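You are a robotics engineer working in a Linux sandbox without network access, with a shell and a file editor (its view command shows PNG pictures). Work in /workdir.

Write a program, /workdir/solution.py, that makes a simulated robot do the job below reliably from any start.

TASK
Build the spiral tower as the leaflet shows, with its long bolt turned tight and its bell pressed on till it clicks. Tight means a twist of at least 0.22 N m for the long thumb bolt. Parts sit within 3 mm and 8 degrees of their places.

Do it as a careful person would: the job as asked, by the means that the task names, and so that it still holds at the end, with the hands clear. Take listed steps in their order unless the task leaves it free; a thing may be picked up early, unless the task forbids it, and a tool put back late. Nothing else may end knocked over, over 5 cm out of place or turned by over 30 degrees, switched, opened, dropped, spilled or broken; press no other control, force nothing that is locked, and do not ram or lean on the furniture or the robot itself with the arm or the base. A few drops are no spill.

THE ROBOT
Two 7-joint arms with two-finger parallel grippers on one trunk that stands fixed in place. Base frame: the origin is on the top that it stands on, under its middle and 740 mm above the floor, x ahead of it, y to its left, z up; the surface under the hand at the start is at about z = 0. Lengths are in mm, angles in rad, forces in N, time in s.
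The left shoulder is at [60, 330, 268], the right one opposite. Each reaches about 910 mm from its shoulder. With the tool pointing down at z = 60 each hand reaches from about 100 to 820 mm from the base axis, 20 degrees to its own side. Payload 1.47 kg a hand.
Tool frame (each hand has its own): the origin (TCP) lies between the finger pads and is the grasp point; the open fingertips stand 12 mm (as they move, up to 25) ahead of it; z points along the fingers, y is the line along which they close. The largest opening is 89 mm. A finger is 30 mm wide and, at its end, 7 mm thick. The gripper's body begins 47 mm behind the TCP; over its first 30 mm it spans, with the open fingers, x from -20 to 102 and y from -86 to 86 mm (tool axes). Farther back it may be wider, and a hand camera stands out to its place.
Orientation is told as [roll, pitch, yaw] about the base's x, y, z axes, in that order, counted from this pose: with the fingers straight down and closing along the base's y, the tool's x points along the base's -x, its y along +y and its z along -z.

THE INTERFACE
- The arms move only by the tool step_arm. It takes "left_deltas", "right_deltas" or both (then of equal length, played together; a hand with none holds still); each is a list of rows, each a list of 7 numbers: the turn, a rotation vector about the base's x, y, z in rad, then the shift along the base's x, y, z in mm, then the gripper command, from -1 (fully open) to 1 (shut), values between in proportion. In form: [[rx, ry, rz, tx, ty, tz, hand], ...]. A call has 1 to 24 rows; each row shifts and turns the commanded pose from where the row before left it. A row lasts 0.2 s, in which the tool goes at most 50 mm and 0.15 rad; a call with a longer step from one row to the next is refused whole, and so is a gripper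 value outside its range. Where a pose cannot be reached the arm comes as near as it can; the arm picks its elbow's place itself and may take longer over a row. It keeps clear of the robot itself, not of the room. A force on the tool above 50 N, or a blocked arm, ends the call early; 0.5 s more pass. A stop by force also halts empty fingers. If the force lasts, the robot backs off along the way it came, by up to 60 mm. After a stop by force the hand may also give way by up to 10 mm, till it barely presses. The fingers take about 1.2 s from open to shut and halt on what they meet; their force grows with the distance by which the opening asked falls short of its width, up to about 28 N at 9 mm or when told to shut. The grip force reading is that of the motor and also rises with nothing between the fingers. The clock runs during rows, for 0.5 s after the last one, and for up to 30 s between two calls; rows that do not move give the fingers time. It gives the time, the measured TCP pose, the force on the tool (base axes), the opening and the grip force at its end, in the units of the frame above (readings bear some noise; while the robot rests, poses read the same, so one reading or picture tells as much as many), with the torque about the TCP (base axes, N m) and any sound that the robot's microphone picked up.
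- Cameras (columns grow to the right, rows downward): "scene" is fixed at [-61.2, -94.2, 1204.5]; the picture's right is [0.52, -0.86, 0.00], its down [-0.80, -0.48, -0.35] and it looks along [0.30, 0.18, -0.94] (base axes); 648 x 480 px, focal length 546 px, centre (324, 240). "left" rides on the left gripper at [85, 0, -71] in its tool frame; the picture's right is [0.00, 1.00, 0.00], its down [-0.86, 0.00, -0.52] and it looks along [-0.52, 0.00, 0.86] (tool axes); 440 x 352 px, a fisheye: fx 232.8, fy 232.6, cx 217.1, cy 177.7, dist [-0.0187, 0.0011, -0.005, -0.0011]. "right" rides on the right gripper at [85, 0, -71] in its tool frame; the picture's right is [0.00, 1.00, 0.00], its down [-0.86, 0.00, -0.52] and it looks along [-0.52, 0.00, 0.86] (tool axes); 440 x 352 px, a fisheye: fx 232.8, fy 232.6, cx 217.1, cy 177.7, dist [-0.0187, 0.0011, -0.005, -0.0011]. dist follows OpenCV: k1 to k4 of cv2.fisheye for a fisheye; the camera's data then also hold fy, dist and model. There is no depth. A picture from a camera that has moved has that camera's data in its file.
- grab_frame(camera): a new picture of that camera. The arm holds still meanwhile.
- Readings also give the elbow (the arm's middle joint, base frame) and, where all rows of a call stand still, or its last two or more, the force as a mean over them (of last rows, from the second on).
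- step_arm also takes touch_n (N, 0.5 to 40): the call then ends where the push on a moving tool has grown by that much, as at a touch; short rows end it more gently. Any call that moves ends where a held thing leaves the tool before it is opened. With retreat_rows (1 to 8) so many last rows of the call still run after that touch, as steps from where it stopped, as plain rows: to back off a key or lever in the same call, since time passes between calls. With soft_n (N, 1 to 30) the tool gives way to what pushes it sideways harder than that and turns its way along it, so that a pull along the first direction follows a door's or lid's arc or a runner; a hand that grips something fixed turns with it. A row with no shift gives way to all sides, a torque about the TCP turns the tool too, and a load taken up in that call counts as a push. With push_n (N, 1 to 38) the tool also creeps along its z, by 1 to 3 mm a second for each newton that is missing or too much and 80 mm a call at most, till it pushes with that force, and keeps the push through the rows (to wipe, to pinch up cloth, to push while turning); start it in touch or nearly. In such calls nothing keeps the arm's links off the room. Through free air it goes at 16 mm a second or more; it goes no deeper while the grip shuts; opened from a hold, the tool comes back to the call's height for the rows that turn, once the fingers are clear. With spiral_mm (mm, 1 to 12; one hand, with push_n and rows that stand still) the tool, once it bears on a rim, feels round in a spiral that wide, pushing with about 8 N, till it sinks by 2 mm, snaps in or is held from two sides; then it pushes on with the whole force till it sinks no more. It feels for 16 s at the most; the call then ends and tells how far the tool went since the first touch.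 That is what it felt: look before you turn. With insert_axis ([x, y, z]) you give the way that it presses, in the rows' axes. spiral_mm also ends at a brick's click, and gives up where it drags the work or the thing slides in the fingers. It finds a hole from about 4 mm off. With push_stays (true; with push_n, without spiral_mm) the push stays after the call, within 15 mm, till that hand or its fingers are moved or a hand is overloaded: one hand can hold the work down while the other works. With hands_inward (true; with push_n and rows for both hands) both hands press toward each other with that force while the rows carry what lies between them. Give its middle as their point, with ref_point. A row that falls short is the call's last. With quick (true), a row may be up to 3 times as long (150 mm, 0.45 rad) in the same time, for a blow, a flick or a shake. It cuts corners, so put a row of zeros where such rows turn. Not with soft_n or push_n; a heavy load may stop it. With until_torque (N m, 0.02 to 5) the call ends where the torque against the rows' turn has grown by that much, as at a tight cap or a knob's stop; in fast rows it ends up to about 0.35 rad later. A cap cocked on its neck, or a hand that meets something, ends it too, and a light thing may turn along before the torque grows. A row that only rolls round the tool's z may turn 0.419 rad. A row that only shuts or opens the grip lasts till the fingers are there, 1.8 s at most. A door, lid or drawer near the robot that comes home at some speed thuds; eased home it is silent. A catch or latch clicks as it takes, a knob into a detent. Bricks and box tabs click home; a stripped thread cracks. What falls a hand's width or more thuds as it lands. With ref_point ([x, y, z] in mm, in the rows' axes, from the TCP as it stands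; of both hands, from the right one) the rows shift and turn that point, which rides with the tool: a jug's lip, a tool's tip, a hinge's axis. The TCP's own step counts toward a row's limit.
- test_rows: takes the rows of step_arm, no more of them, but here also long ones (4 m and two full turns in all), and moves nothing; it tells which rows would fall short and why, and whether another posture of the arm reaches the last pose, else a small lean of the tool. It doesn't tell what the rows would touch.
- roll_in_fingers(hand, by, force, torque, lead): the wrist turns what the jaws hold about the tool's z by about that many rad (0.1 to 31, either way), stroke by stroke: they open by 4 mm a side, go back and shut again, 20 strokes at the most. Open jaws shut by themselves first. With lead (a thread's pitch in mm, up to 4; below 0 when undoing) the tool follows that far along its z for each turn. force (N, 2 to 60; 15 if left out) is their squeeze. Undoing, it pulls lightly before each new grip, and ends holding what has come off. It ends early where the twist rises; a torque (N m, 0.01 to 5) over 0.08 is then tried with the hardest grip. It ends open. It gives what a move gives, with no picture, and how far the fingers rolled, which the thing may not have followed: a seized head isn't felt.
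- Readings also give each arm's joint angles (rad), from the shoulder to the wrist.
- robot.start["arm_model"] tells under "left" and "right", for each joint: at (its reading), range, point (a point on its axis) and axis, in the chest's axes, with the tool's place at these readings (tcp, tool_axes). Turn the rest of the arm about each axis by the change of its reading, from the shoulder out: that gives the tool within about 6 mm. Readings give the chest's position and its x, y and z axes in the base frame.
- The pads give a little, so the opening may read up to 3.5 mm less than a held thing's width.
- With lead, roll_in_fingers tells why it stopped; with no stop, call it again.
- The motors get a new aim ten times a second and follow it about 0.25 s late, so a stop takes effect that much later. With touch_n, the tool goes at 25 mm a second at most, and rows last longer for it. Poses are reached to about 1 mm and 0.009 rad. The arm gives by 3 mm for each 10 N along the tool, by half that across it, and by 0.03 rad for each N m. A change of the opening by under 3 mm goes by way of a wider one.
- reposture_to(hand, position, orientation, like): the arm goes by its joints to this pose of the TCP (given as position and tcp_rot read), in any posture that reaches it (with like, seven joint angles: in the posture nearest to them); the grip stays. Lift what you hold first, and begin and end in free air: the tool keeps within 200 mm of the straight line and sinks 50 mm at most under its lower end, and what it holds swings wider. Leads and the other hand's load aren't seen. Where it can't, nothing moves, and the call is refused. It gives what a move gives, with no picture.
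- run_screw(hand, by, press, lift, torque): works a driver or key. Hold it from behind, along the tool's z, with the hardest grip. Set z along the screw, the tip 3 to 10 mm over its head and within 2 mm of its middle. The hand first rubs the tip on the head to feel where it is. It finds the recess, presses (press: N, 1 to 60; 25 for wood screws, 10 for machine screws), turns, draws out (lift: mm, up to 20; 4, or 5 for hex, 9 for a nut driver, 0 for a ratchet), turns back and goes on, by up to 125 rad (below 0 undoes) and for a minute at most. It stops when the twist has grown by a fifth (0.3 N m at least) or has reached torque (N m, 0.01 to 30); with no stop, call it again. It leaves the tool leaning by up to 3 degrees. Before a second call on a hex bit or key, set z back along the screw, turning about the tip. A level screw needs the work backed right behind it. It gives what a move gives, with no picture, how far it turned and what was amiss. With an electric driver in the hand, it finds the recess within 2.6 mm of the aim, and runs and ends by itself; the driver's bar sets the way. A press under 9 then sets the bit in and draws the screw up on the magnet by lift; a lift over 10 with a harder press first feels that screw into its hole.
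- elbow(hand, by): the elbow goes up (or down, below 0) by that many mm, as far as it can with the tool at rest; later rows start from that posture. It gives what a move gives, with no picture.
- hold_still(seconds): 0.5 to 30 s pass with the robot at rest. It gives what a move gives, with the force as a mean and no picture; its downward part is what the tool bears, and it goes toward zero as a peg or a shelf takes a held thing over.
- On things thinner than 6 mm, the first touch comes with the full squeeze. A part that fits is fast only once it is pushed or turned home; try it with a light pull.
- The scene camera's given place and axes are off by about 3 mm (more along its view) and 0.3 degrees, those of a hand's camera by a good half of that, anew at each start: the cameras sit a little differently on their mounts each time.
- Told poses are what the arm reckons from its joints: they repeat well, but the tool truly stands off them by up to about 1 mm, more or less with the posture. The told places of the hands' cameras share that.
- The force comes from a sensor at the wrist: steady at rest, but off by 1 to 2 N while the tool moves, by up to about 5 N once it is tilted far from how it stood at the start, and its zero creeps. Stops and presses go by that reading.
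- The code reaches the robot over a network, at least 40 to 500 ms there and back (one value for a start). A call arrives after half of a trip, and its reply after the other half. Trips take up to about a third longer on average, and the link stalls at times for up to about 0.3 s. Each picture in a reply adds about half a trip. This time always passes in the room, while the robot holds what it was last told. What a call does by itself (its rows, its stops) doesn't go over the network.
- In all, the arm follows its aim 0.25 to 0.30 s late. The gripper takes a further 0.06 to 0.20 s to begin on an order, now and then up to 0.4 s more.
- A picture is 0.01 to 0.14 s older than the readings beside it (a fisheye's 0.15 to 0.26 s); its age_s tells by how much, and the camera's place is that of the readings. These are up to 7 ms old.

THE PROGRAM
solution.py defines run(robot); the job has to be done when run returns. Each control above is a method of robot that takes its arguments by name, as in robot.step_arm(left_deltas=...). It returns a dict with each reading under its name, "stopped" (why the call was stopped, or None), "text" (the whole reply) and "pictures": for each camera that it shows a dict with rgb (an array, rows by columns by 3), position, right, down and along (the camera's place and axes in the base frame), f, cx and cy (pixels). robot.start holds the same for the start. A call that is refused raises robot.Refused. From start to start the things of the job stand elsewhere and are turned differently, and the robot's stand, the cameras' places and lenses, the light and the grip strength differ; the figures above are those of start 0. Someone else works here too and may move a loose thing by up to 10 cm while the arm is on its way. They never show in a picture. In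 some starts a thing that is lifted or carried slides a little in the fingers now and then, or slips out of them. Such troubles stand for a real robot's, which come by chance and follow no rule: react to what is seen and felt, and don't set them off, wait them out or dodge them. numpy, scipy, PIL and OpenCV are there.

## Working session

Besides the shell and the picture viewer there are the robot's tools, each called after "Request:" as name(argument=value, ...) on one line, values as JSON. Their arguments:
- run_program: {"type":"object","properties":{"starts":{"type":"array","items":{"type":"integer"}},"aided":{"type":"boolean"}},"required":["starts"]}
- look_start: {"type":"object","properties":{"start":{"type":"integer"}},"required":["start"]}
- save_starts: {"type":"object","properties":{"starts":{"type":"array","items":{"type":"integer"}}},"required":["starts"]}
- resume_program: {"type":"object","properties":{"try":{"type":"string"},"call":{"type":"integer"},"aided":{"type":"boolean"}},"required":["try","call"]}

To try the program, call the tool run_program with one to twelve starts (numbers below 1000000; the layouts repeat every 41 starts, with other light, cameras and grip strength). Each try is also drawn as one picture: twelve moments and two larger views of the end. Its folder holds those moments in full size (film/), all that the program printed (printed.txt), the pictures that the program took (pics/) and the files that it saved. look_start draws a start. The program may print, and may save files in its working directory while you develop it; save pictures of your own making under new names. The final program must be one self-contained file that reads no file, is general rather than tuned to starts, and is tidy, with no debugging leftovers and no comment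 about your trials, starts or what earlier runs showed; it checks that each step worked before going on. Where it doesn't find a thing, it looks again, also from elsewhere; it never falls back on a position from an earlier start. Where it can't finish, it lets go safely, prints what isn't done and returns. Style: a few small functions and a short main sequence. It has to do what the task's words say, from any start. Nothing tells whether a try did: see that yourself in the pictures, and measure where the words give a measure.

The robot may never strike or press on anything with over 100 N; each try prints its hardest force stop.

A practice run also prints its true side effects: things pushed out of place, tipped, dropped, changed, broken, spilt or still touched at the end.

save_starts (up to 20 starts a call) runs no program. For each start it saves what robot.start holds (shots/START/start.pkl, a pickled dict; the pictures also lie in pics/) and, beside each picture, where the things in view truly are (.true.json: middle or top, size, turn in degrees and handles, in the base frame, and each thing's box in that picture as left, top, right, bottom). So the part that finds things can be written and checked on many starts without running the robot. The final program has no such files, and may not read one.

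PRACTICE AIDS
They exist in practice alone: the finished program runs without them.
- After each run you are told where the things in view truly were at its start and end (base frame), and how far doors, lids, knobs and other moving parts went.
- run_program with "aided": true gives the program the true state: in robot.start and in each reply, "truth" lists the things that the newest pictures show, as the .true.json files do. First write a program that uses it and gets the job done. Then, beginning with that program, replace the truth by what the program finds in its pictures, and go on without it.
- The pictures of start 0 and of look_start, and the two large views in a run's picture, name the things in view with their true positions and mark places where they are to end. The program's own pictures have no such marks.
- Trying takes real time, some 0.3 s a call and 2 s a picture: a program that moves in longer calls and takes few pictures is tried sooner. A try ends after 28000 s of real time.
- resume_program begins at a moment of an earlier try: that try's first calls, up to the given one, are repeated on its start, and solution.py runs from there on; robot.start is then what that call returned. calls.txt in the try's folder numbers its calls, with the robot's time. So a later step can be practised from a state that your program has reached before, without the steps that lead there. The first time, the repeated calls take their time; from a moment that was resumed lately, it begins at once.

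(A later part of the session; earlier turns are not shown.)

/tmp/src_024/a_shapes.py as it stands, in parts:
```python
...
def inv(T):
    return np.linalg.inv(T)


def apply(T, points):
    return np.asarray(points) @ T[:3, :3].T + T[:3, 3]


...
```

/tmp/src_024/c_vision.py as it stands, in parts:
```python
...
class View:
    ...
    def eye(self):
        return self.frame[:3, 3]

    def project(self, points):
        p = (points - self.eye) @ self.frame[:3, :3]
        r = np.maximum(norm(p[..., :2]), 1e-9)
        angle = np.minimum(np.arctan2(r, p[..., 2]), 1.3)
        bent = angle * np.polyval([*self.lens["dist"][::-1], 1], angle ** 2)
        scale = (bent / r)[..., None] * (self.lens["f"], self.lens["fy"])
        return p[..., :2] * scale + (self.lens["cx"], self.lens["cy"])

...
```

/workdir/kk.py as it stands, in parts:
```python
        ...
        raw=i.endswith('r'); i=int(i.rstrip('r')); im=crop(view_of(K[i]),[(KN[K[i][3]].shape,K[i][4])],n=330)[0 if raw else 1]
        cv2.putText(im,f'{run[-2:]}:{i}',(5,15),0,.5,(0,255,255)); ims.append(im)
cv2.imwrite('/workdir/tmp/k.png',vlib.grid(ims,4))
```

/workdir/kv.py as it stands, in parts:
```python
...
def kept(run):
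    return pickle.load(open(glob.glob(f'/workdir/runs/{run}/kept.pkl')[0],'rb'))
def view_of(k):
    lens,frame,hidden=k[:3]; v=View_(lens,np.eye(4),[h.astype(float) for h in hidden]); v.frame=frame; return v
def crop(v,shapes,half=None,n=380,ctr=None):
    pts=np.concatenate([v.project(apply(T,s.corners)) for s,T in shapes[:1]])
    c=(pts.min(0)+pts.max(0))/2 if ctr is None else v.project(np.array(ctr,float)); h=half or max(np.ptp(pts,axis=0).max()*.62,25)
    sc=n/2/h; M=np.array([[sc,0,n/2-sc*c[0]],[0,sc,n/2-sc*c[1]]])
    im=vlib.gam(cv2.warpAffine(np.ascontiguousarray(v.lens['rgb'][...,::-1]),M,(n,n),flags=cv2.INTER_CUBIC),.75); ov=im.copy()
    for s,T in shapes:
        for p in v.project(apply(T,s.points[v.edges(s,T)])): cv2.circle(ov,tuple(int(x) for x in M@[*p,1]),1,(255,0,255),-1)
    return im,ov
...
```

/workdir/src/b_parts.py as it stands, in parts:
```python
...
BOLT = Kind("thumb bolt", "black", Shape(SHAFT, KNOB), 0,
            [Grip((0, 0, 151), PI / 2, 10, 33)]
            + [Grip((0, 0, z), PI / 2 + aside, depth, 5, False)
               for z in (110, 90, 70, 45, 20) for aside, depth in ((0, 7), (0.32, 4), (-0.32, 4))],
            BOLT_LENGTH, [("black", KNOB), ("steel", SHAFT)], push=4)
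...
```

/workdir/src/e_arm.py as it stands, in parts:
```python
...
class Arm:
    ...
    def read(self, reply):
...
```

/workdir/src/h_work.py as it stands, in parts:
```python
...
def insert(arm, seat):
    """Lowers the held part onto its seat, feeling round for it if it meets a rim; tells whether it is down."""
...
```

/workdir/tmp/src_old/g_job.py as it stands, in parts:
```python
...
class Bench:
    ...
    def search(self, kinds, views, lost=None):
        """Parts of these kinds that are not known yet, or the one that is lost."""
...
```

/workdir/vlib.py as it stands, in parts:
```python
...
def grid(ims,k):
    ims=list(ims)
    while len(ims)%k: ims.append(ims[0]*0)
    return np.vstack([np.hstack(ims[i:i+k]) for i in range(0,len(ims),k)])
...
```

```bash
cd /workdir && cat kv.py && sed -n 85,173p src/b_parts.py
```

```text
"""kv.py RUN i j k ... [half=60] [raw] -> tmp/k.png"""
from dev import *
KN={k.name:k for k in KINDS}
def kept(run):
    return pickle.load(open(glob.glob(f'/workdir/runs/{run}/kept.pkl')[0],'rb'))
def view_of(k):
    lens,frame,hidden=k[:3]; v=View_(lens,np.eye(4),[h.astype(float) for h in hidden]); v.frame=frame; return v
def crop(v,shapes,half=None,n=380,ctr=None):
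    pts=np.concatenate([v.project(apply(T,s.corners)) for s,T in shapes[:1]])
    c=(pts.min(0)+pts.max(0))/2 if ctr is None else v.project(np.array(ctr,float)); h=half or max(np.ptp(pts,axis=0).max()*.62,25)
    sc=n/2/h; M=np.array([[sc,0,n/2-sc*c[0]],[0,sc,n/2-sc*c[1]]])
    im=vlib.gam(cv2.warpAffine(np.ascontiguousarray(v.lens['rgb'][...,::-1]),M,(n,n),flags=cv2.INTER_CUBIC),.75); ov=im.copy()
    for s,T in shapes:
        for p in v.project(apply(T,s.points[v.edges(s,T)])): cv2.circle(ov,tuple(int(x) for x in M@[*p,1]),1,(255,0,255),-1)
    return im,ov
import json
CAMF=np.eye(4); CAMF[:3,:3]=np.array([[0,1,0],[-.857,0,-.515],[-.515,0,.857]]).T; CAMF[:3,3]=CAMERA
def pic(f,w=89,M=np.eye(4)):
    c={k:(np.array(v) if isinstance(v,list) else v) for k,v in json.load(open(f[:-4]+'.json')).items()}; c['rgb']=cv2.imread(f)[...,::-1].copy()
    v=View_(c,M); v.hidden=[hand_tris(v.told@inv(CAMF),w),ROBOT]; return v
def pics(run): return [f for f in sorted(glob.glob(f'/workdir/runs/{run}/pics/*.png')) if not f.split('/')[-1].startswith('000')]
if __name__=='__main__':
    K=kept(sys.argv[1]); half=[float(a[5:]) for a in sys.argv if a.startswith('half=')]; ims=[]
    for i in [int(a) for a in sys.argv[2:] if a.isdigit()]:
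        v=view_of(K[i]); im,ov=crop(v,[(KN[K[i][3]].shape,K[i][4])],half[0] if half else None)
        cv2.putText(ov,str(i),(5,15),0,.5,(0,255,255)); ims+=[ov] if 'ov' in sys.argv else [im] if 'raw' in sys.argv else [im,ov]
    cv2.imwrite('/workdir/tmp/k.png',vlib.grid(ims,min(4,len(ims))))
    socket: float = 6.0  # how deep it goes onto or into its seat
    coats: list = ()     # colour and triangles of each piece, if not all of one colour
    push: float = 14.0   # the force with which it is seated

    def __post_init__(self):
        self.coats = self.coats or [(self.colour, self.shape.tris)]


RAMP_RISE, BOARD_TOP, TRAY_FLOOR, BOLT_LENGTH = 12.0, 22.0, 4.0, 141.0
TOWER, WELL = pose(-40, 13, BOARD_TOP), pose(60, -32, BOARD_TOP)
RING = pose(yaw=2 * PI / 3) @ pose(45)

BOARD = board(224, 156, BOARD_TOP)
BOSSES = np.concatenate([apply(TOWER, boss(2.6, 0)), box(-18.7, 0.7, -36.8, -27.2, BOARD_TOP, BOARD_TOP + 5),
                         apply(WELL, ring(4.7, 9.5, 0, 6))])
BASE = Kind("base", "wood", Shape(BOARD, BOSSES, spacing=2), 1, coats=[("wood", BOARD), ("black", BOSSES)])
DRUM = Kind("foot drum", "orange", Shape(hub(4.4, 20, 24), boss(4.4, 24)), 6, all_round(16, 8, 39.5) + endwise(30, 8))
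CUP = Kind("catch cup", "white", Shape(
    lathe([(10, 0), (34.4, 0), (34.4, 15), (31.2, 15), (31.2, 3), (10, 3)], 48)), 0,
    all_round(9, 6, 68.5) + radial(31, 10, range(0, 360, 30), 5, 7, False))
CHUTE = Kind("chute", "orange", Shape(
    trough(-10.6, -8, 24, 34), trough(8, 10.6, 24, 34), trough(-9, 9, 24.2, 26.5), box(-19, 11, -10, 10, 0, 21)), 1,
    [Grip((-3, 0, 24), PI / 2, 9, 21), *[Grip((0, y, 27), 0, 4, 65.4, False) for y in (-6, 0, 6)]])
GREEN = Kind("green ramp", "green", Shape(
    hub(4.4, 18, RAMP_RISE), boss(4.4, RAMP_RISE),
    half_turn(34.7, 37.2, 0.3, 10), half_turn(53.2, 55.3, 0.3, 10), half_turn(35.5, 54.5, 0.5, 2),
    *[apply(pose(yaw=a), box(17, 35, -4.3, 4.3, 8.5, 11.9)) for a in (5 * PI / 6, 7 * PI / 6)]), 1,
    radial(18.6, 7, range(140, 221, 20), 5, 73.2) + all_round(14.6, 2.4, 22, 3) + radial(0, 7, (70, 90, 110), 5, 36, False)
    + radial(43.3, 16, (110, 130), 4, 24, False) + radial(43.3, 7, [250], 4, 24, False))
WHITE = replace(GREEN, name="white ramp", colour="white", coats=())
BRACKET = Kind("funnel bracket", "orange", Shape(
    hub(3.4, 17.1, 22), apply(RING, box(-30, -12, -8, 8, 17, 21.9)),
    apply(RING, lathe([(9.3, 16), (15, 16), (15, 22), (10.4, 22), (9.3, 20.9)]))), 1,
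    all_round(15, 7, 34) + all_round(5, 5, 34, fits=False))
COLLAR = Kind("brass collar", "brass", Shape(
    lathe([(4.2, 0), (12.4, 0), (13.3, 0.9), (13.3, 7.1), (12.4, 8), (4.2, 8)])), 0,
    all_round(4.5, 3.5, 26.3) + endwise(8, 6), 0, push=4)
SHAFT = lathe([(0, 0), (2, 0), (2.5, 1.5), (2.5, BOLT_LENGTH), (0, BOLT_LENGTH)], 16)
KNOB = np.concatenate([lathe([(0, BOLT_LENGTH), (6.6, BOLT_LENGTH), (6.6, 145), (0, 145)], 16), star(145, 158)])
BOLT = Kind("thumb bolt", "black", Shape(SHAFT, KNOB), 0,
            [Grip((0, 0, 151), PI / 2, 10, 33)]
            + [Grip((0, 0, z), PI / 2 + aside, depth, 5, False)
               for z in (110, 90, 70, 45, 20) for aside, depth in ((0, 7), (0.32, 4), (-0.32, 4))],
            BOLT_LENGTH, [("black", KNOB), ("steel", SHAFT)], push=4)
POST = Kind("bell post", "black", Shape(lathe(
    [(0, 0), (3.7, 0), (4.4, 0.8), (4.4, 12.7), (6.6, 12.7), (6.6, 35), (2.6, 35), (2.6, 40), (2.3, 41.1), (1.4, 42.1),
     (0, 42.5)], 24), creases=False), 0, all_round(28, 7, 13.5) + endwise(42.5, 5), 12.7, push=10)
FUNNEL = Kind("funnel", "white", Shape(
    lathe([(6.8, 0), (8.8, 0), (8.8, 8), (24.4, 23), (24.4, 32.3), (21, 32.3), (21, 24), (6.8, 9)])), 0,
    all_round(27.3, 5, 48.5) + all_round(4, 4, 17.6, fits=False), 8, [("white", ring(17, 24, 26, 32))], push=8)
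BELL = Kind("bell", "brass", Shape(lathe(
    [(0, 7.7), (6.6, 7.7), (6.6, 15), (15.3, 5), (15.3, 0), (16.6, 0), (16.5, 5), (15.9, 9.5), (13.8, 13.5), (9.7, 17),
     (5.9, 18.5), (5.9, 29.5), (0, 29.5)])), 0,
    all_round(24.5, 5, 12.2) + all_round(4, 4, 33, fits=False), 7, push=34)
KINDS = [BASE, *[GREEN] * 4, *[WHITE] * 3, CUP, FUNNEL, DRUM, CHUTE, BRACKET, COLLAR, BELL, BOLT, POST]

LEAFLET_WIDTH, LEAFLET_LEAN = 400.0, 0.52
LEAFLET = np.concatenate([apply(pose(pitch=LEAFLET_LEAN), box(0, 5, -LEAFLET_WIDTH / 2, LEAFLET_WIDTH / 2, z, z + 15))
                          for z in range(0, 305, 15)])
TRAY = Kind("tray", "blue", Shape(
    box(-150, 150, -146, 146, 0, TRAY_FLOOR), *[box(x, x + 3, -146, 146, 0, 9) for x in (-150, 147)],
    *[box(-147, 147, y, y + 3, 0, 9) for y in (-146, 143)], spacing=4), 4)
HOLDERS = np.concatenate([lathe([(0, 0), (r, 0), (r, top), (0, top)], 12, 99, y)
                          for y, r, top in ((104, 14, 11), (-40, 10, 15), (-106, 11, 42))])
COLUMNS = np.array([(60, -330), (60, 330)])
POSTS = [(0, 0, 48, 125), (-4, -6, 20, 600)] + [(x, y, r, top) for x, y in COLUMNS for r, top in ((65, 12), (51, 330))]
ROBOT = np.concatenate([lathe([(0, 0), (r, 0), (r, top), (0, top)], 16, x, y) for x, y, r, top in POSTS])


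@dataclass(eq=False)
class Step:
    """A part of the leaflet, the part that receives it, and its place in the base's frame."""
    kind: Kind
    onto: Kind
    place: np.ndarray


RAMPS = [DRUM, GREEN, WHITE, GREEN, WHITE, GREEN, WHITE, GREEN]
TOP = raised(TOWER, 24 + 7 * RAMP_RISE)
STEPS = [Step(DRUM, BASE, TOWER),
         Step(CUP, BASE, WELL),
         Step(CHUTE, BASE, pose(-4.6, -32, BOARD_TOP)),
         *[Step(RAMPS[i + 1], RAMPS[i], raised(TOWER, 24 + i * RAMP_RISE) @ pose(yaw=i * PI)) for i in range(7)],
         Step(BRACKET, GREEN, TOP),
         Step(COLLAR, BRACKET, raised(TOP, 22)),
         Step(BOLT, COLLAR, raised(TOP, 30 - BOLT_LENGTH)),
         Step(POST, BASE, raised(WELL, 6 - 12.7)),
         Step(FUNNEL, BRACKET, raised(TOP @ RING, 22 - 8.5)),
         Step(BELL, POST, raised(WELL, 6 + 22.3 - 7.7))]
```

```bash
cd /workdir && cat > tmp/tipv.py <<'E'
import sys; sys.path.insert(0,'/workdir')
from kv import *
ims=[]
for a in sys.argv[1:]:
    run,idx=a.split(':'); K=kept(run)
    for i in idx.split(','):
        i=int(i); v=view_of(K[i]); T=K[i][4]
        im,ov=crop(v,[(BOLT.shape,T)],half=16,n=300,ctr=T[:3,3])
        cv2.putText(ov,f'{run[-2:]}:{i}',(5,15),0,.5,(0,255,255)); ims+=[im,ov]
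        print(a,i,'tip',T[:3,3].round(1),'axis',T[:3,2].round(3),'eye',v.eye.round(1),'ray',((T[:3,3]-v.eye)).round(1))
cv2.imwrite('/workdir/tmp/k.png',vlib.grid(ims,4))
E
python tmp/tipv.py 028_start47:65,67,69,71; grep -h "thread\|thumb bolt" runs/02[478]_start*/log.txt | grep -v "locate\|===" | cut -c1-130 | head -70
```

```text
028_start47:65,67,69,71 65 tip [368.9 -86.9 183.4] axis [-0.01 -0.01  1.  ] eye [488.5 -91.  356.1] ray [-119.6    4.1 -172.8]
028_start47:65,67,69,71 67 tip [373.4 -88.5 184.5] axis [-0.02  0.    1.  ] eye [ 490.1 -101.6  356.1] ray [-116.8   13.1 -171.7]
028_start47:65,67,69,71 69 tip [373.4 -88.3 183.7] axis [-0.01  0.    1.  ] eye [ 488.9 -104.2  353.9] ray [-115.5   15.9 -170.1]
028_start47:65,67,69,71 71 tip [162.7 -68.7  55.2] axis [0.73 0.66 0.18] eye [258.7  39.3 202.4] ray [ -96.  -108.1 -147.2]
436 695/1259 thread [ 0.28 -1.99  6.81 -0.   -0.    0.01] [ 1.2 -1.5 -0.2]
574 989/1836 examine thumb bolt 4 0.64 415 [ 516.36 -381.16   14.21] [-0.6  -0.8   0.07] #98
574 989/1836 examine thumb bolt 4 0.58 390 [ 516.36 -381.16   14.21] [-0.6  -0.8   0.07] #99
574 989/1836 examine thumb bolt 4 0.62 376 [ 516.36 -381.16   14.21] [-0.6  -0.8   0.07] #100
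622 1087/2038 thread [-2.64 -2.21  6.79 -0.01 -0.    0.  ] [-4.3 -2.5  0.6]
639 1200/2174 thread [  0.09   0.   140.4   -0.     0.     0.  ] [ 0.5  0.3 -0.6]
647 1218/2260 thread [-1.02  0.02  6.93 -0.    0.01  0.  ] [-1.2 -2.2 -1.1]
491 877/1574 thread [-0.82  0.81  6.23  0.01  0.   -0.  ] [ 1.3 -0.2 -0.2]
421 602/1143 thread [ 0.37 -0.1   7.16 -0.   -0.   -0.  ] [ 0.  -1.8  1.1]
442 816/1337 thread [-0.53 -2.91  7.19 -0.    0.    0.  ] [-2.2 -2.7  0.9]
415 630/1166 TROUBLE no grip suits the thumb bolt
466 818/1408 thread [-1.87  2.24  6.69  0.01  0.01 -0.  ] [-1.6  1.4  2.7]
487 936/1573 thread [-0.13 -3.    6.72 -0.01 -0.   -0.01] [-2.1 -2.8 -1.6]
468 806/1330 thread [-0.65 -0.07  6.34 -0.    0.    0.01] [-0.2 -0.9  1.9]
489 714/1310 thread [ 1.05 -2.04  6.84  0.   -0.   -0.  ] [-0.2 -2.9  0.7]
638 1340/3180 thread [-0.26 -0.9   6.57 -0.01  0.   -0.  ] [0.3 0.  1.3]
458 643/1144 thread [ 0.39  0.12  7.55 -0.    0.   -0.  ] [ 2.2  1.  -1.3]
459 669/1240 TROUBLE the fingers met something at the thumb bolt
479 707/1297 examine thumb bolt 4 0.6 410 [ 181.35 -323.39   12.07] [ 0.31 -0.95  0.05] #68
479 707/1297 examine thumb bolt 4 0.63 374 [ 181.35 -323.39   12.07] [ 0.31 -0.95  0.05] #69
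479 707/1297 examine thumb bolt 4 0.54 396 [ 181.35 -323.39   12.07] [ 0.31 -0.95  0.05] #70
540 832/1580 thread [ 1.76  1.5   5.99 -0.   -0.   -0.  ] [ 2.2  2.1 -0.4]
547 802/1488 examine thumb bolt 4 0.71 322 [ 399.35 -163.63   14.45] [-0.78  0.63  0.08] #81
547 802/1488 examine thumb bolt 4 0.7 376 [ 399.35 -163.63   14.45] [-0.78  0.63  0.08] #82
547 802/1488 examine thumb bolt 4 0.66 414 [ 399.35 -163.63   14.45] [-0.78  0.63  0.08] #83
571 854/1617 thread [ 0.15  1.18  5.03  0.01 -0.    0.  ] [0.  1.1 0.6]
511 797/1440 thread [-2.1   0.85  7.13  0.   -0.   -0.  ] [-4.8 -1.6 -0.3]
426 641/1195 thread [-2.42 -1.09  6.07 -0.    0.   -0.  ] [-4.6  0.5 -0.8]
622 1176/1988 thread [-1.06  0.35  5.82  0.    0.    0.  ] [ 1.4 -0.4  1.9]
438 640/1174 thread [ -0.51   0.41 140.44   0.     0.    -0.  ] [-0.1  0.2  0.8]
444 646/1188 thread [  1.79  -0.5  140.44   0.     0.    -0.  ] [-0.1 -0.1  0.5]
450 652/1202 thread [ -0.04   2.2  140.44   0.    -0.01  -0.  ] [-0.5  0.2  0.7]
454 656/1213 thread [ -1.41  -1.57 140.44   0.     0.    -0.  ] [-0.3  0.3  1.1]
460 661/1226 thread [  2.24   1.67 140.44  -0.    -0.01   0.01] [0.1 0.6 1. ]
463 665/1240 thread [ -2.81   0.   132.24   0.     0.    -0.  ] [-0.1  0.2  0.8]
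467 669/1256 thread [  1.    -2.04 132.34   0.     0.    -0.  ] [-0.2  0.4  0.9]
476 678/1275 thread [ -0.43  -0.02 140.25  -0.    -0.    -0.  ] [0.2 0.3 0.5]
482 683/1288 thread [  1.05   0.41 140.27  -0.     0.    -0.  ] [0.2 0.6 0.9]
488 689/1300 thread [ -0.19   1.53 140.24  -0.    -0.     0.01] [-0.1  0.3  0.9]
494 694/1313 thread [ -1.2   -2.33 140.14  -0.    -0.    -0.  ] [0.1 0.5 0.8]
500 700/1327 thread [  1.63   2.66 140.27   0.     0.    -0.  ] [0.1 0.  1.1]
504 704/1337 thread [ -2.89   0.6  140.19   0.     0.    -0.  ] [-0.1  0.5  0.7]
510 710/1348 thread [  0.71  -0.64 140.18   0.01   0.    -0.  ] [0.  0.1 0.5]
519 718/1367 thread [  0.26  -0.01 140.62  -0.    -0.     0.01] [0.1 0.6 0.6]
525 724/1379 thread [  1.54  -0.03 140.27  -0.     0.     0.01] [0.  0.7 0.6]
531 730/1389 thread [ -2.72   2.04 140.37  -0.     0.     0.  ] [0.  0.3 0.9]
537 735/1398 thread [ -1.42  -1.86 140.15   0.    -0.     0.  ] [-0.2  0.   0.5]
540 738/1408 thread [  0.68   2.74 140.45   0.    -0.     0.  ] [-0.3  0.4  0.6]
545 743/1418 thread [ -1.92   0.04 140.35   0.    -0.     0.  ] [-0.2  0.7  0.5]
551 749/1432 thread [  1.18  -1.76 140.35   0.    -0.     0.  ] [-0.2  0.5  0.8]
553 750/1436 TROUBLE the thumb bolt does not go in
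588 800/1511 thread [  0.99  -0.2  140.45   0.    -0.     0.  ] [0.7 0.4 1. ]
594 805/1523 thread [  1.4    0.29 140.25  -0.     0.    -0.  ] [0.4 0.  0.9]
600 811/1535 thread [ -0.56   1.69 140.32   0.    -0.     0.  ] [0.6 0.1 1.1]
603 814/1544 thread [ -1.15  -2.09 140.32   0.    -0.     0.  ] [0.6 0.4 0.9]
606 817/1559 thread [  1.55   1.95 140.22   0.    -0.     0.  ] [0.5 0.3 1.1]
609 820/1570 thread [ -2.04   0.19 140.19   0.     0.    -0.  ] [ 0.5 -0.1  0.5]
615 826/1582 thread [ -0.28  -2.32 140.26   0.     0.    -0.  ] [0.5 0.2 0.8]
624 834/1598 thread [ -0.76   0.18 140.64   0.     0.01   0.01] [0.6 0.2 1.1]
627 837/1608 thread [  2.5   -0.22 140.28  -0.    -0.    -0.  ] [0.4 0.  0.5]
630 840/1617 thread [ -0.9    1.78 140.28  -0.    -0.    -0.  ] [0.4 0.1 1.2]
634 844/1626 thread [ -0.89  -1.4  140.39   0.    -0.    -0.  ] [0.3 0.2 0.7]
640 850/1639 thread [  0.5    2.14 140.56  -0.    -0.     0.01] [0.4 0.3 0.8]
646 856/1651 thread [ -1.37   1.23 140.29   0.01  -0.     0.  ] [0.6 0.1 1.2]
650 860/1661 thread [  1.72  -1.65 140.46  -0.    -0.    -0.  ] [0.6 0.5 0.7]
659 868/1677 thread [  0.27   0.14 139.84   0.    -0.     0.  ] [0.6 0.4 0.8]
665 873/1687 thread [  2.58  -0.51 139.81  -0.     0.     0.  ] [0.4 0.3 0.6]
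669 877/1698 thread [ -1.02   1.59 140.01  -0.     0.     0.  ] [0.5 0.2 0.7]
675 883/1710 thread [ -1.52  -1.88 139.91  -0.     0.    -0.01] [0.2 0.3 0.8]
681 888/1723 thread [  1.87   1.28 139.74  -0.    -0.     0.  ] [0.4 0.6 0.5]
```

View /workdir/tmp/k.png

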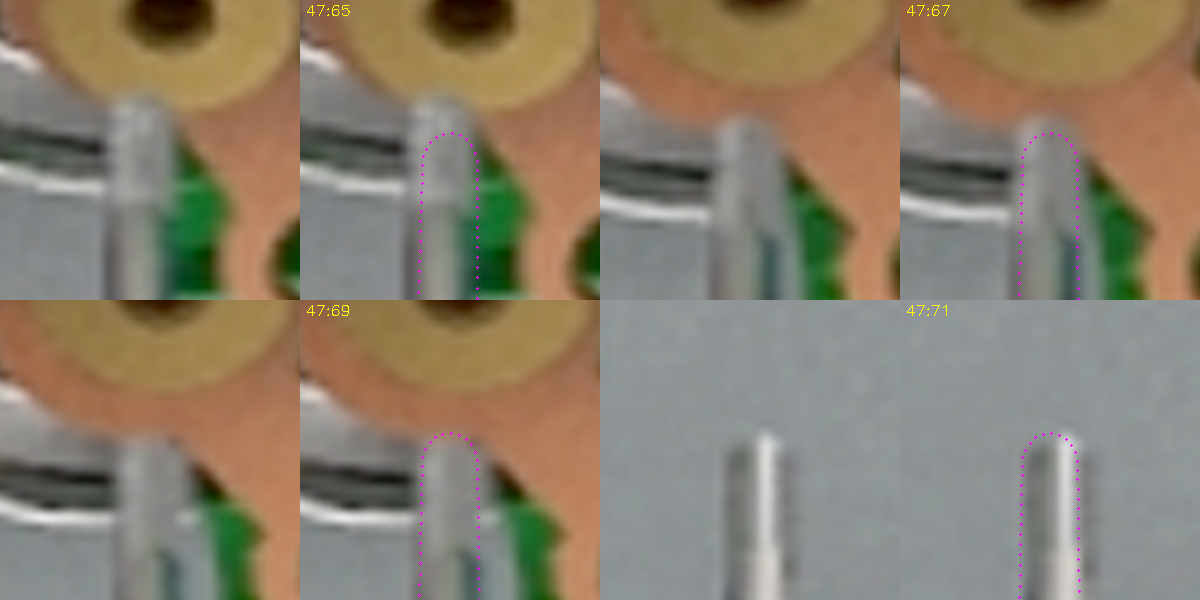

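```bash
cd /workdir && cat > tmp/tips.py <<'E'
import sys,re; sys.path.insert(0,'/workdir')
from kv import *
out=[]
for d in sorted(glob.glob('/workdir/runs/02[2-8]_start*'))+sorted(glob.glob('/workdir/runs/019_start*')):
    try: K=kept(d.split('/')[-1]); L=open(d+'/log.txt').read().split('\n')
    except Exception as e: continue
    for l in L:
        m=re.search(r' in hand .*#(\d+)',l)
        if m and int(m[1])<len(K):
            k=K[int(m[1])]
            if k[3]=='thumb bolt' and k[4][2,2]>0.98: out.append((d.split('/')[-1],int(m[1]),k))
pickle.dump(out,open('/workdir/tmp/tips.pkl','wb')); print(len(out),[(a,b) for a,b,_ in out])
ims=[]
for run,i,k in out:
    v=view_of(k); T=k[4]
    im,ov=crop(v,[(BOLT.shape,T)],half=12,n=160,ctr=T[:3,3])
    cv2.putText(ov,f'{run[1:3]}_{run.split("start")[1]}:{i}',(2,12),0,.45,(0,255,255)); ims+=[ov]
cv2.imwrite('/workdir/tmp/k.png',vlib.grid(ims,9))
E
OMP_NUM_THREADS=1 python tmp/tips.py
```

```text
49 [('023_start13', 99), ('023_start15', 96), ('023_start15', 98), ('023_start15', 100), ('023_start15', 105), ('023_start15', 107), ('023_start15', 109), ('023_start16', 82), ('023_start17', 89), ('024_start12', 68), ('024_start17', 106), ('024_start20', 101), ('024_start21', 80), ('024_start22', 65), ('024_start23', 68), ('024_start7', 73), ('027_start23', 73), ('027_start24', 72), ('027_start25', 74), ('027_start26', 103), ('027_start27', 69), ('027_start28', 81), ('027_start29', 86), ('027_start30', 78), ('028_start43', 67), ('028_start45', 87), ('028_start47', 65), ('028_start47', 67), ('028_start47', 69), ('028_start47', 74), ('028_start47', 76), ('028_start47', 78), ('028_start47', 83), ('028_start47', 89), ('028_start47', 92), ('028_start47', 105), ('028_start50', 74), ('028_start51', 69), ('028_start51', 71), ('028_start51',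 73), ('028_start52', 75), ('028_start54', 78), ('028_start55', 68), ('019_start0', 71), ('019_start1', 72), ('019_start1', 74), ('019_start3', 72), ('019_start5', 91), ('019_start8', 82)]
```

View /workdir/tmp/k.png

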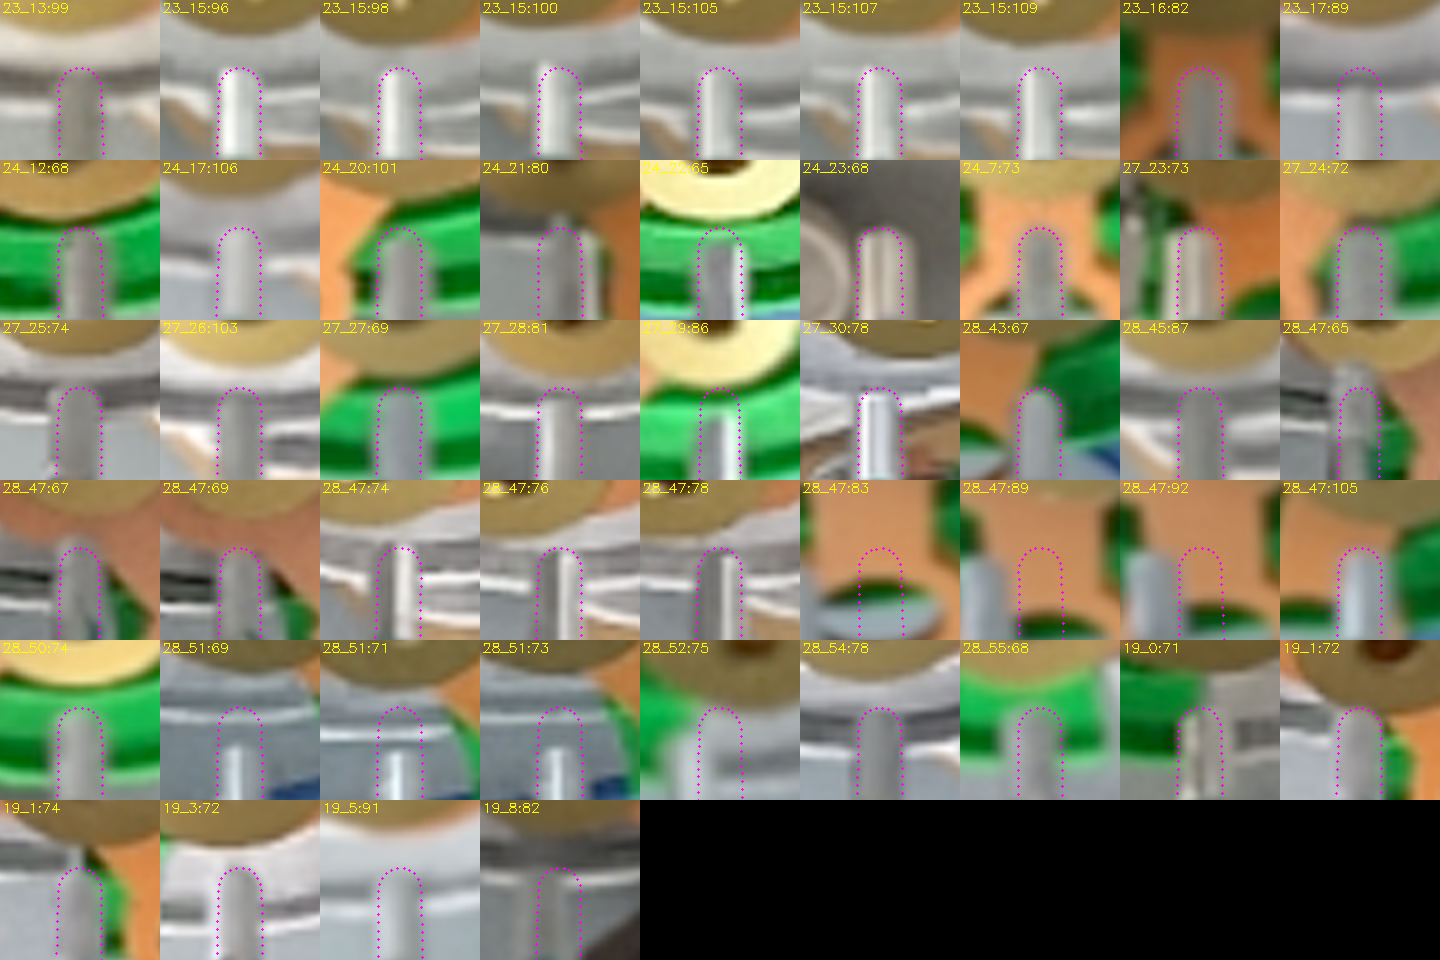

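```bash
cd /workdir && for r in 028_start51 027_start29; do awk '/=== step 12/{f=1} /=== step 13/{f=0} f' runs/$r/log.txt | grep -v "route\|REFUSED" | cut -c1-150 | awk '!/thread/ || NR%1==0' | head -40; done; awk '$1>=686 && $1<=800' runs/028_start47/log.txt | grep -v "route\|REFUSED\|thread" | cut -c1-150
```

```text
410 697/1257 === step 12 thumb bolt
410 697/1272 plan right 6.02 False 5 [20.62  0.   21.81] [-1.    0.   -0.09] [277.3  159.     6.42] 0.09
416 721/1296 locate thumb bolt [0.85 0.8  0.64 0.59] [ 369.12 -277.69    6.35] [-5.93 -1.48  4.    0.    0.    0.02] #63
416 721/1317 plan right 5.82 False 5 [ 20.51   0.   102.77] [-1.    0.   -0.09] [275.69 157.36   6.42] 0.09
420 750/1344 locate thumb bolt [0.62 0.58 0.61 0.56] [ 370.29 -277.37    6.35] [ 1.17  0.31 -0.    0.    0.   -0.  ] #64
420 750/1364 plan right 5.38 False 5 [20.79 -0.   99.78] [-1.    0.   -0.09] [275.98 157.67   6.42] 0.09
427 780/1394 down None [ 1.18  0.84  0.2  -0.01  0.   -0.  ] [-0.6  0.5 -0.7]
428 782/1396 gripped 5.7
430 782/1399 locate thumb bolt [0.59 0.53 0.58 0.52] [ 372.27 -278.2     6.36] [ 1.98 -0.83  0.   -0.   -0.    0.01] #65
435 792/1415 in hand 5.7 0.58 [0.02 0.2  0.08 0.   0.   0.  ] #66
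437 797/1419 lay stopped in row 6 (right hand): the force on the to [ 0.57  0.57  3.59 -0.01 -0.    0.  ]
439 801/1424 plan right 4.3 True 33 [ 13.78   0.   157.71] [-0.71  0.   -0.71] [ 323.56 -147.95   18.94] 1.0
445 809/1432 locate thumb bolt [0.68 0.63 0.67 0.61] [276.52 158.15   6.36] [ 0.53  0.48 -0.06  0.    0.   -0.  ] #67
445 809/1433 plan right 3.61 True 33 [ 13.78  -0.   157.71] [-0.71  0.   -0.71] [ 323.56 -147.95   18.94] 1.0
450 819/1441 down None [ 0.08 -0.28 -0.71  0.01  0.   -0.  ] [-1.2  0.9 -0.3]
451 820/1443 gripped 33.6
453 821/1447 locate thumb bolt [0.67 0.62 0.66 0.61] [277.1  158.69   6.36] [ 0.58  0.54  0.    0.   -0.   -0.01] #68
458 831/1463 in hand 33.6 0.62 [-0.8   1.49  0.89 -0.01  0.01 -0.05] #69
458 831/1463 aim 0.58 166 [ 0.98  1.43 -0.  ] #70
463 838/1476 thread [  1.28  -0.47 140.33  -0.    -0.01   0.  ] [-0.4  0.4  0.7]
467 843/1491 thread [  2.4    0.45 140.23   0.     0.     0.  ] [-0.6  0.2  0.8]
473 850/1505 thread [ -0.8    2.02 139.81   0.     0.    -0.01] [-0.2  0.9  0.6]
479 858/1522 thread [ -1.05  -3.62 140.3   -0.01  -0.     0.  ] [-0.4  0.4  1.2]
485 865/1539 thread [  1.63   0.39 140.1   -0.01  -0.     0.  ] [-0.4  0.6  0.6]
491 872/1553 thread [ -2.8    1.18 140.21   0.     0.     0.  ] [-0.6  0.4  0.8]
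497 879/1569 thread [  0.45  -2.12 140.18  -0.     0.    -0.01] [-0.6  0.6  0.8]
501 882/1577 in hand 33.6 0.57 [ 0.31  0.39 -0.02  0.   -0.   -0.01] #71
501 882/1577 aim 0.58 186 [0.97 1.22 0.  ] #72
506 889/1590 thread [ -0.66  -0.42 140.35  -0.     0.    -0.  ] [0.2 0.4 0.5]
512 896/1606 thread [  2.53  -0.46 140.15  -0.     0.     0.01] [-0.7  0.   0.5]
515 900/1617 thread [ -1.16   1.88 140.15  -0.     0.    -0.  ] [-0.4  0.4  0.4]
521 907/1632 thread [ -0.78  -0.52 140.27   0.01  -0.    -0.  ] [-0.4  0.4  0.5]
525 912/1646 thread [  1.03   1.61 140.15  -0.     0.    -0.  ] [-0.7  0.2  0.8]
528 916/1659 thread [ -1.72  -0.9  140.27  -0.01  -0.    -0.  ] [-0.6  0.8  0.6]
534 924/1673 thread [  0.31  -1.17 140.19   0.01   0.    -0.  ] [-0.8  0.2  0.9]
538 927/1682 in hand 33.6 0.59 [-0.3  -0.92  0.17 -0.01  0.    0.  ] #73
538 927/1682 aim 0.59 164 [1.29 1.2  0.  ] #74
543 934/1695 thread [ -0.04   0.02 140.64   0.     0.01   0.  ] [-0.6  0.4  0.3]
549 941/1711 thread [  2.6   -0.34 140.27  -0.01  -0.     0.  ] [-0.4  0.7  0.7]
557 959/1811 thread [-2.32  0.15  6.9  -0.    0.01 -0.  ] [-0.4 -1.3 -0.3]
487 707/1315 === step 12 thumb bolt
487 707/1326 plan right 4.64 False 5 [ 17.55   0.   111.54] [-1.    0.   -0.09] [ 459.99 -209.33    6.3 ] 0.09
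493 720/1339 locate thumb bolt [0.63 0.59 0.62 0.57] [ 590.86 -387.81    2.36] [-1.93  2.27 -4.    0.    0.   -0.01] #75
493 720/1351 plan right 5.02 False 5 [17.98  0.   66.55] [-1.    0.   -0.09] [ 459.62 -209.76    6.3 ] 0.09
496 728/1359 locate thumb bolt [0.59 0.54 0.57 0.52] [ 589.45 -386.97    2.35] [-1.42  0.84 -0.    0.   -0.   -0.  ] #76
496 728/1371 plan right 4.37 False 5 [17.98 -0.   66.55] [-1.    0.   -0.09] [ 459.45 -209.95    6.3 ] 0.09
503 742/1380 down None [ 0.1  -0.06 -0.33  0.    0.   -0.  ] [0.4 0.9 0.1]
504 743/1381 gripped 5.5
506 744/1384 locate thumb bolt [0.76 0.71 0.75 0.69] [ 592.16 -389.72    2.36] [ 2.71 -2.75  0.   -0.   -0.    0.  ] #77
511 749/1391 in hand 5.5 0.69 [0.08 0.27 0.02 0.   0.   0.  ] #78
513 754/1399 lay stopped in row 7 (right hand): the force on the to [-0.09  0.2  -0.15 -0.    0.   -0.  ]
515 756/1404 plan right 4.83 True 33 [ 11.84   0.   161.39] [-0.71  0.   -0.71] [325.33 166.67  18.87] 1.0
521 763/1413 locate thumb bolt [0.7  0.65 0.69 0.63] [ 459.67 -210.74    6.36] [ 0.22 -0.8   0.06 -0.    0.   -0.01] #79
521 763/1415 plan right 4.16 True 33 [ 11.78   0.   161.38] [-0.71  0.   -0.71] [325.33 166.67  18.87] 1.0
528 773/1426 down None [ 1.14 -0.12 -0.56 -0.    0.01  0.  ] [0.2 0.9 0.9]
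529 774/1428 gripped 34.0
531 775/1431 locate thumb bolt [0.68 0.66 0.67 0.64] [ 458.66 -212.47    6.36] [-1.01 -1.73  0.    0.    0.   -0.02] #80
532 777/1436   > step_arm ['stopped in row 8 (right hand): the held thing left the tool; the commanded pose is now the measured one']
532 777/1436 TROUBLE stopped in row 8 (right hand): the held thing left the tool; the commanded pose is now the measured one
538 784/1446 black [('thumb b', 399, -164, 13, 41)]
547 802/1488 examine thumb bolt 4 0.71 322 [ 399.35 -163.63   14.45] [-0.78  0.63  0.08] #81
547 802/1488 examine thumb bolt 4 0.7 376 [ 399.35 -163.63   14.45] [-0.78  0.63  0.08] #82
547 802/1488 examine thumb bolt 4 0.66 414 [ 399.35 -163.63   14.45] [-0.78  0.63  0.08] #83
547 802/1490 plan right 6.15 True 33 [ 10.42   0.   163.03] [-0.57  0.   -0.82] [325.33 166.67  18.87] 1.0
553 821/1504 locate thumb bolt [0.68 0.64 0.67 0.62] [ 460.49 -213.68    8.23] [-0.15 -0.58 -0.16  0.    0.   -0.  ] #84
553 821/1505 plan right 5.48 True 33 [ 10.56   0.   163.04] [-0.57  0.   -0.82] [325.33 166.67  18.87] 1.0
559 829/1515 down None [ 0.7   1.1   0.92 -0.   -0.   -0.  ] [0.4 1.  0. ]
560 831/1517 gripped 34.0
562 832/1520 locate thumb bolt [0.66 0.61 0.64 0.6 ] [ 461.54 -212.59    8.22] [ 1.05  1.1  -0.02  0.    0.    0.01] #85
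567 840/1535 in hand 33.2 0.57 [-0.62 -0.02 -0.22 -0.03  0.02 -0.05] #86
567 840/1535 aim 0.74 208 [ 0.34  1.17 -0.01] #87
571 854/1617 thread [ 0.15  1.18  5.03  0.01 -0.    0.  ] [0.  1.1 0.6]
575 857/1623 base 0.66 80 [ 0.54 -1.06 -0.62]
575 857/1625 after [0.07 0.09 0.08] 0.33 [-0.11 -0.06  7.11  0.02 -0.   -0.01] #88
695 901/1755 TROUBLE the thumb bolt does not go in
701 911/1771 in hand 34.1 0.69 [-1.1   0.1  -0.21 -0.01  0.    0.01] #80
703 916/1777 lay None [ 0.23 -0.25  0.33  0.   -0.   -0.  ]
705 918/1781 plan right 3.7 True 33 [  6.71   0.   164.78] [-0.71  0.   -0.71] [368.6  -88.75  18.95] 1.0
712 929/1793 locate thumb bolt [0.71 0.7  0.7  0.68] [479.92 194.69   6.17] [-0.96 -0.18  0.05  0.   -0.    0.02] #81
712 929/1794 plan right 3.11 True 33 [  6.71   0.   164.78] [-0.71  0.   -0.71] [368.6  -88.75  18.95] 1.0
719 938/1804 down None [-0.14 -0.9  -0.48 -0.   -0.   -0.01] [-0.2 -0.5 -0.7]
720 940/1805 gripped 33.6
722 940/1808 locate thumb bolt [0.65 0.7  0.63 0.69] [481.79 196.27   6.44] [ 1.87  1.58  0.27 -0.02 -0.1   0.03] #82
727 949/1823 in hand 30.7 0.24 [-2.49 -1.23 -0.62 -0.01  0.01 -0.03] #83
727 949/1823 slid 0.38 [-17.71   0.25  19.34   0.01  -0.11   0.02] #84
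727 949/1823 TROUBLE the thumb bolt has slid in the fingers
733 960/1839 in hand 30.5 0.4 [ 1.06  2.27 -0.22 -0.01 -0.02  0.02] #85
733 960/1840 slid 0.43 [-100.44   -2.12   42.53   -0.     -0.64   -0.05] #86
735 965/1846 lay None [ 0.12 -0.89 -1.27  0.   -0.   -0.  ]
737 967/1850 plan right 4.95 True 33 [ 11.84   0.   161.39] [-0.71  0.   -0.71] [368.6  -88.75  18.95] 1.0
742 972/1856 locate thumb bolt [0.47 0.46 0.46 0.44] [490.82 149.17   6.36] [ 4.97  9.85  0.05  0.   -0.    0.04] #87
742 972/1857 plan right 4.43 True 33 [ 11.79   0.   161.38] [-0.71  0.   -0.71] [368.6  -88.75  18.95] 1.0
749 982/1867 down None [ 0.17 -0.06  0.05  0.   -0.   -0.  ] [ 0.  -0.3 -0.6]
750 983/1868 gripped 34.8
752 984/1871 locate thumb bolt [0.5  0.47 0.48 0.46] [491.19 152.67   6.36] [ 0.37  3.5   0.   -0.    0.    0.02] #88
757 993/1883 in hand 34.8 0.36 [-0.59  1.04  0.41  0.01  0.    0.03] #89
757 993/1884 slid 0.4 [-21.96  -0.43  18.97  -0.01  -0.1   -0.01] #90
757 993/1884 aim 0.11 152 [-1.1   0.13  0.  ] #91
796 1031/1978 in hand 34.3 0.41 [-0.96  0.1   0.01  0.01 -0.    0.01] #92
796 1031/1978 aim -0.05 147 [-0.7  -0.16  0.01] #93
796 1031/1978 TROUBLE the brass collar has left its seat
```

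```bash
cd /workdir && cat > tmp/tipv.py <<'E'
import sys; sys.path.insert(0,'/workdir')
from kv import *
ims=[]
for a in sys.argv[1:]:
    run,idx=a.split(':'); K=kept(run)
    for i in idx.split(','):
        i=int(i); v=view_of(K[i]); T=K[i][4]
        for c,h in ((T[:3,3],22),(apply(T,np.array([0,0,150.])),60)):
            im,ov=crop(v,[(BOLT.shape,T)],half=h,n=240,ctr=c)
            cv2.putText(ov,f'{run[-2:]}:{i}',(5,15),0,.5,(0,255,255)); ims+=[ov]
        print(a,i,'tip px',v.project(T[:3,3]).round(1),'knob px',v.project(apply(T,np.array([0,0,150.]))).round(1),'cam frame tip',apply(inv(v.frame),T[:3,3]).round(1))
cv2.imwrite('/workdir/tmp/k.png',vlib.grid(ims,6))
E
python tmp/tipv.py 028_start47:63,64,65 028_start51:67,68,69 027_start29:84,85,86  028_start47:81,82,83
```

```text
028_start47:63,64,65 63 tip px [213.8  99.3] knob px [214.7 239.8] cam frame tip [ -3.6 -86.4 246. ]
028_start47:63,64,65 64 tip px [217.5  52.4] knob px [211.5 232.5] cam frame tip [   0.4 -108.4  180.2]
028_start47:63,64,65 65 tip px [216.6  52.1] knob px [214.3 232.7] cam frame tip [  -0.5 -108.6  179.9]
028_start51:67,68,69 67 tip px [217.5  77.2] knob px [217.8 228.9] cam frame tip [   0.4 -103.5  223.7]
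028_start51:67,68,69 68 tip px [217.9  31.2] knob px [217.1 238.2] cam frame tip [   0.6 -114.   154.8]
028_start51:67,68,69 69 tip px [216.6  30.3] knob px [216.6 238.9] cam frame tip [  -0.4 -114.   153.4]
027_start29:84,85,86 84 tip px [217.3 101.2] knob px [216.3 242.2] cam frame tip [  0.2 -84.2 246.2]
027_start29:84,85,86 85 tip px [214.8  54.3] knob px [216.7 233.6] cam frame tip [  -2.  -107.4  181.9]
027_start29:84,85,86 86 tip px [216.   52.5] knob px [216.2 232.6] cam frame tip [  -0.9 -108.9  181.2]
028_start47:81,82,83 81 tip px [215.8  61.9] knob px [219.4 209.1] cam frame tip [  -1.4 -120.6  220.7]
028_start47:81,82,83 82 tip px [213.   16.6] knob px [217.8 215.7] cam frame tip [  -3.2 -127.   151.1]
028_start47:81,82,83 83 tip px [212.1  17.3] knob px [216.5 213.6] cam frame tip [  -4. -128.  153.]
```

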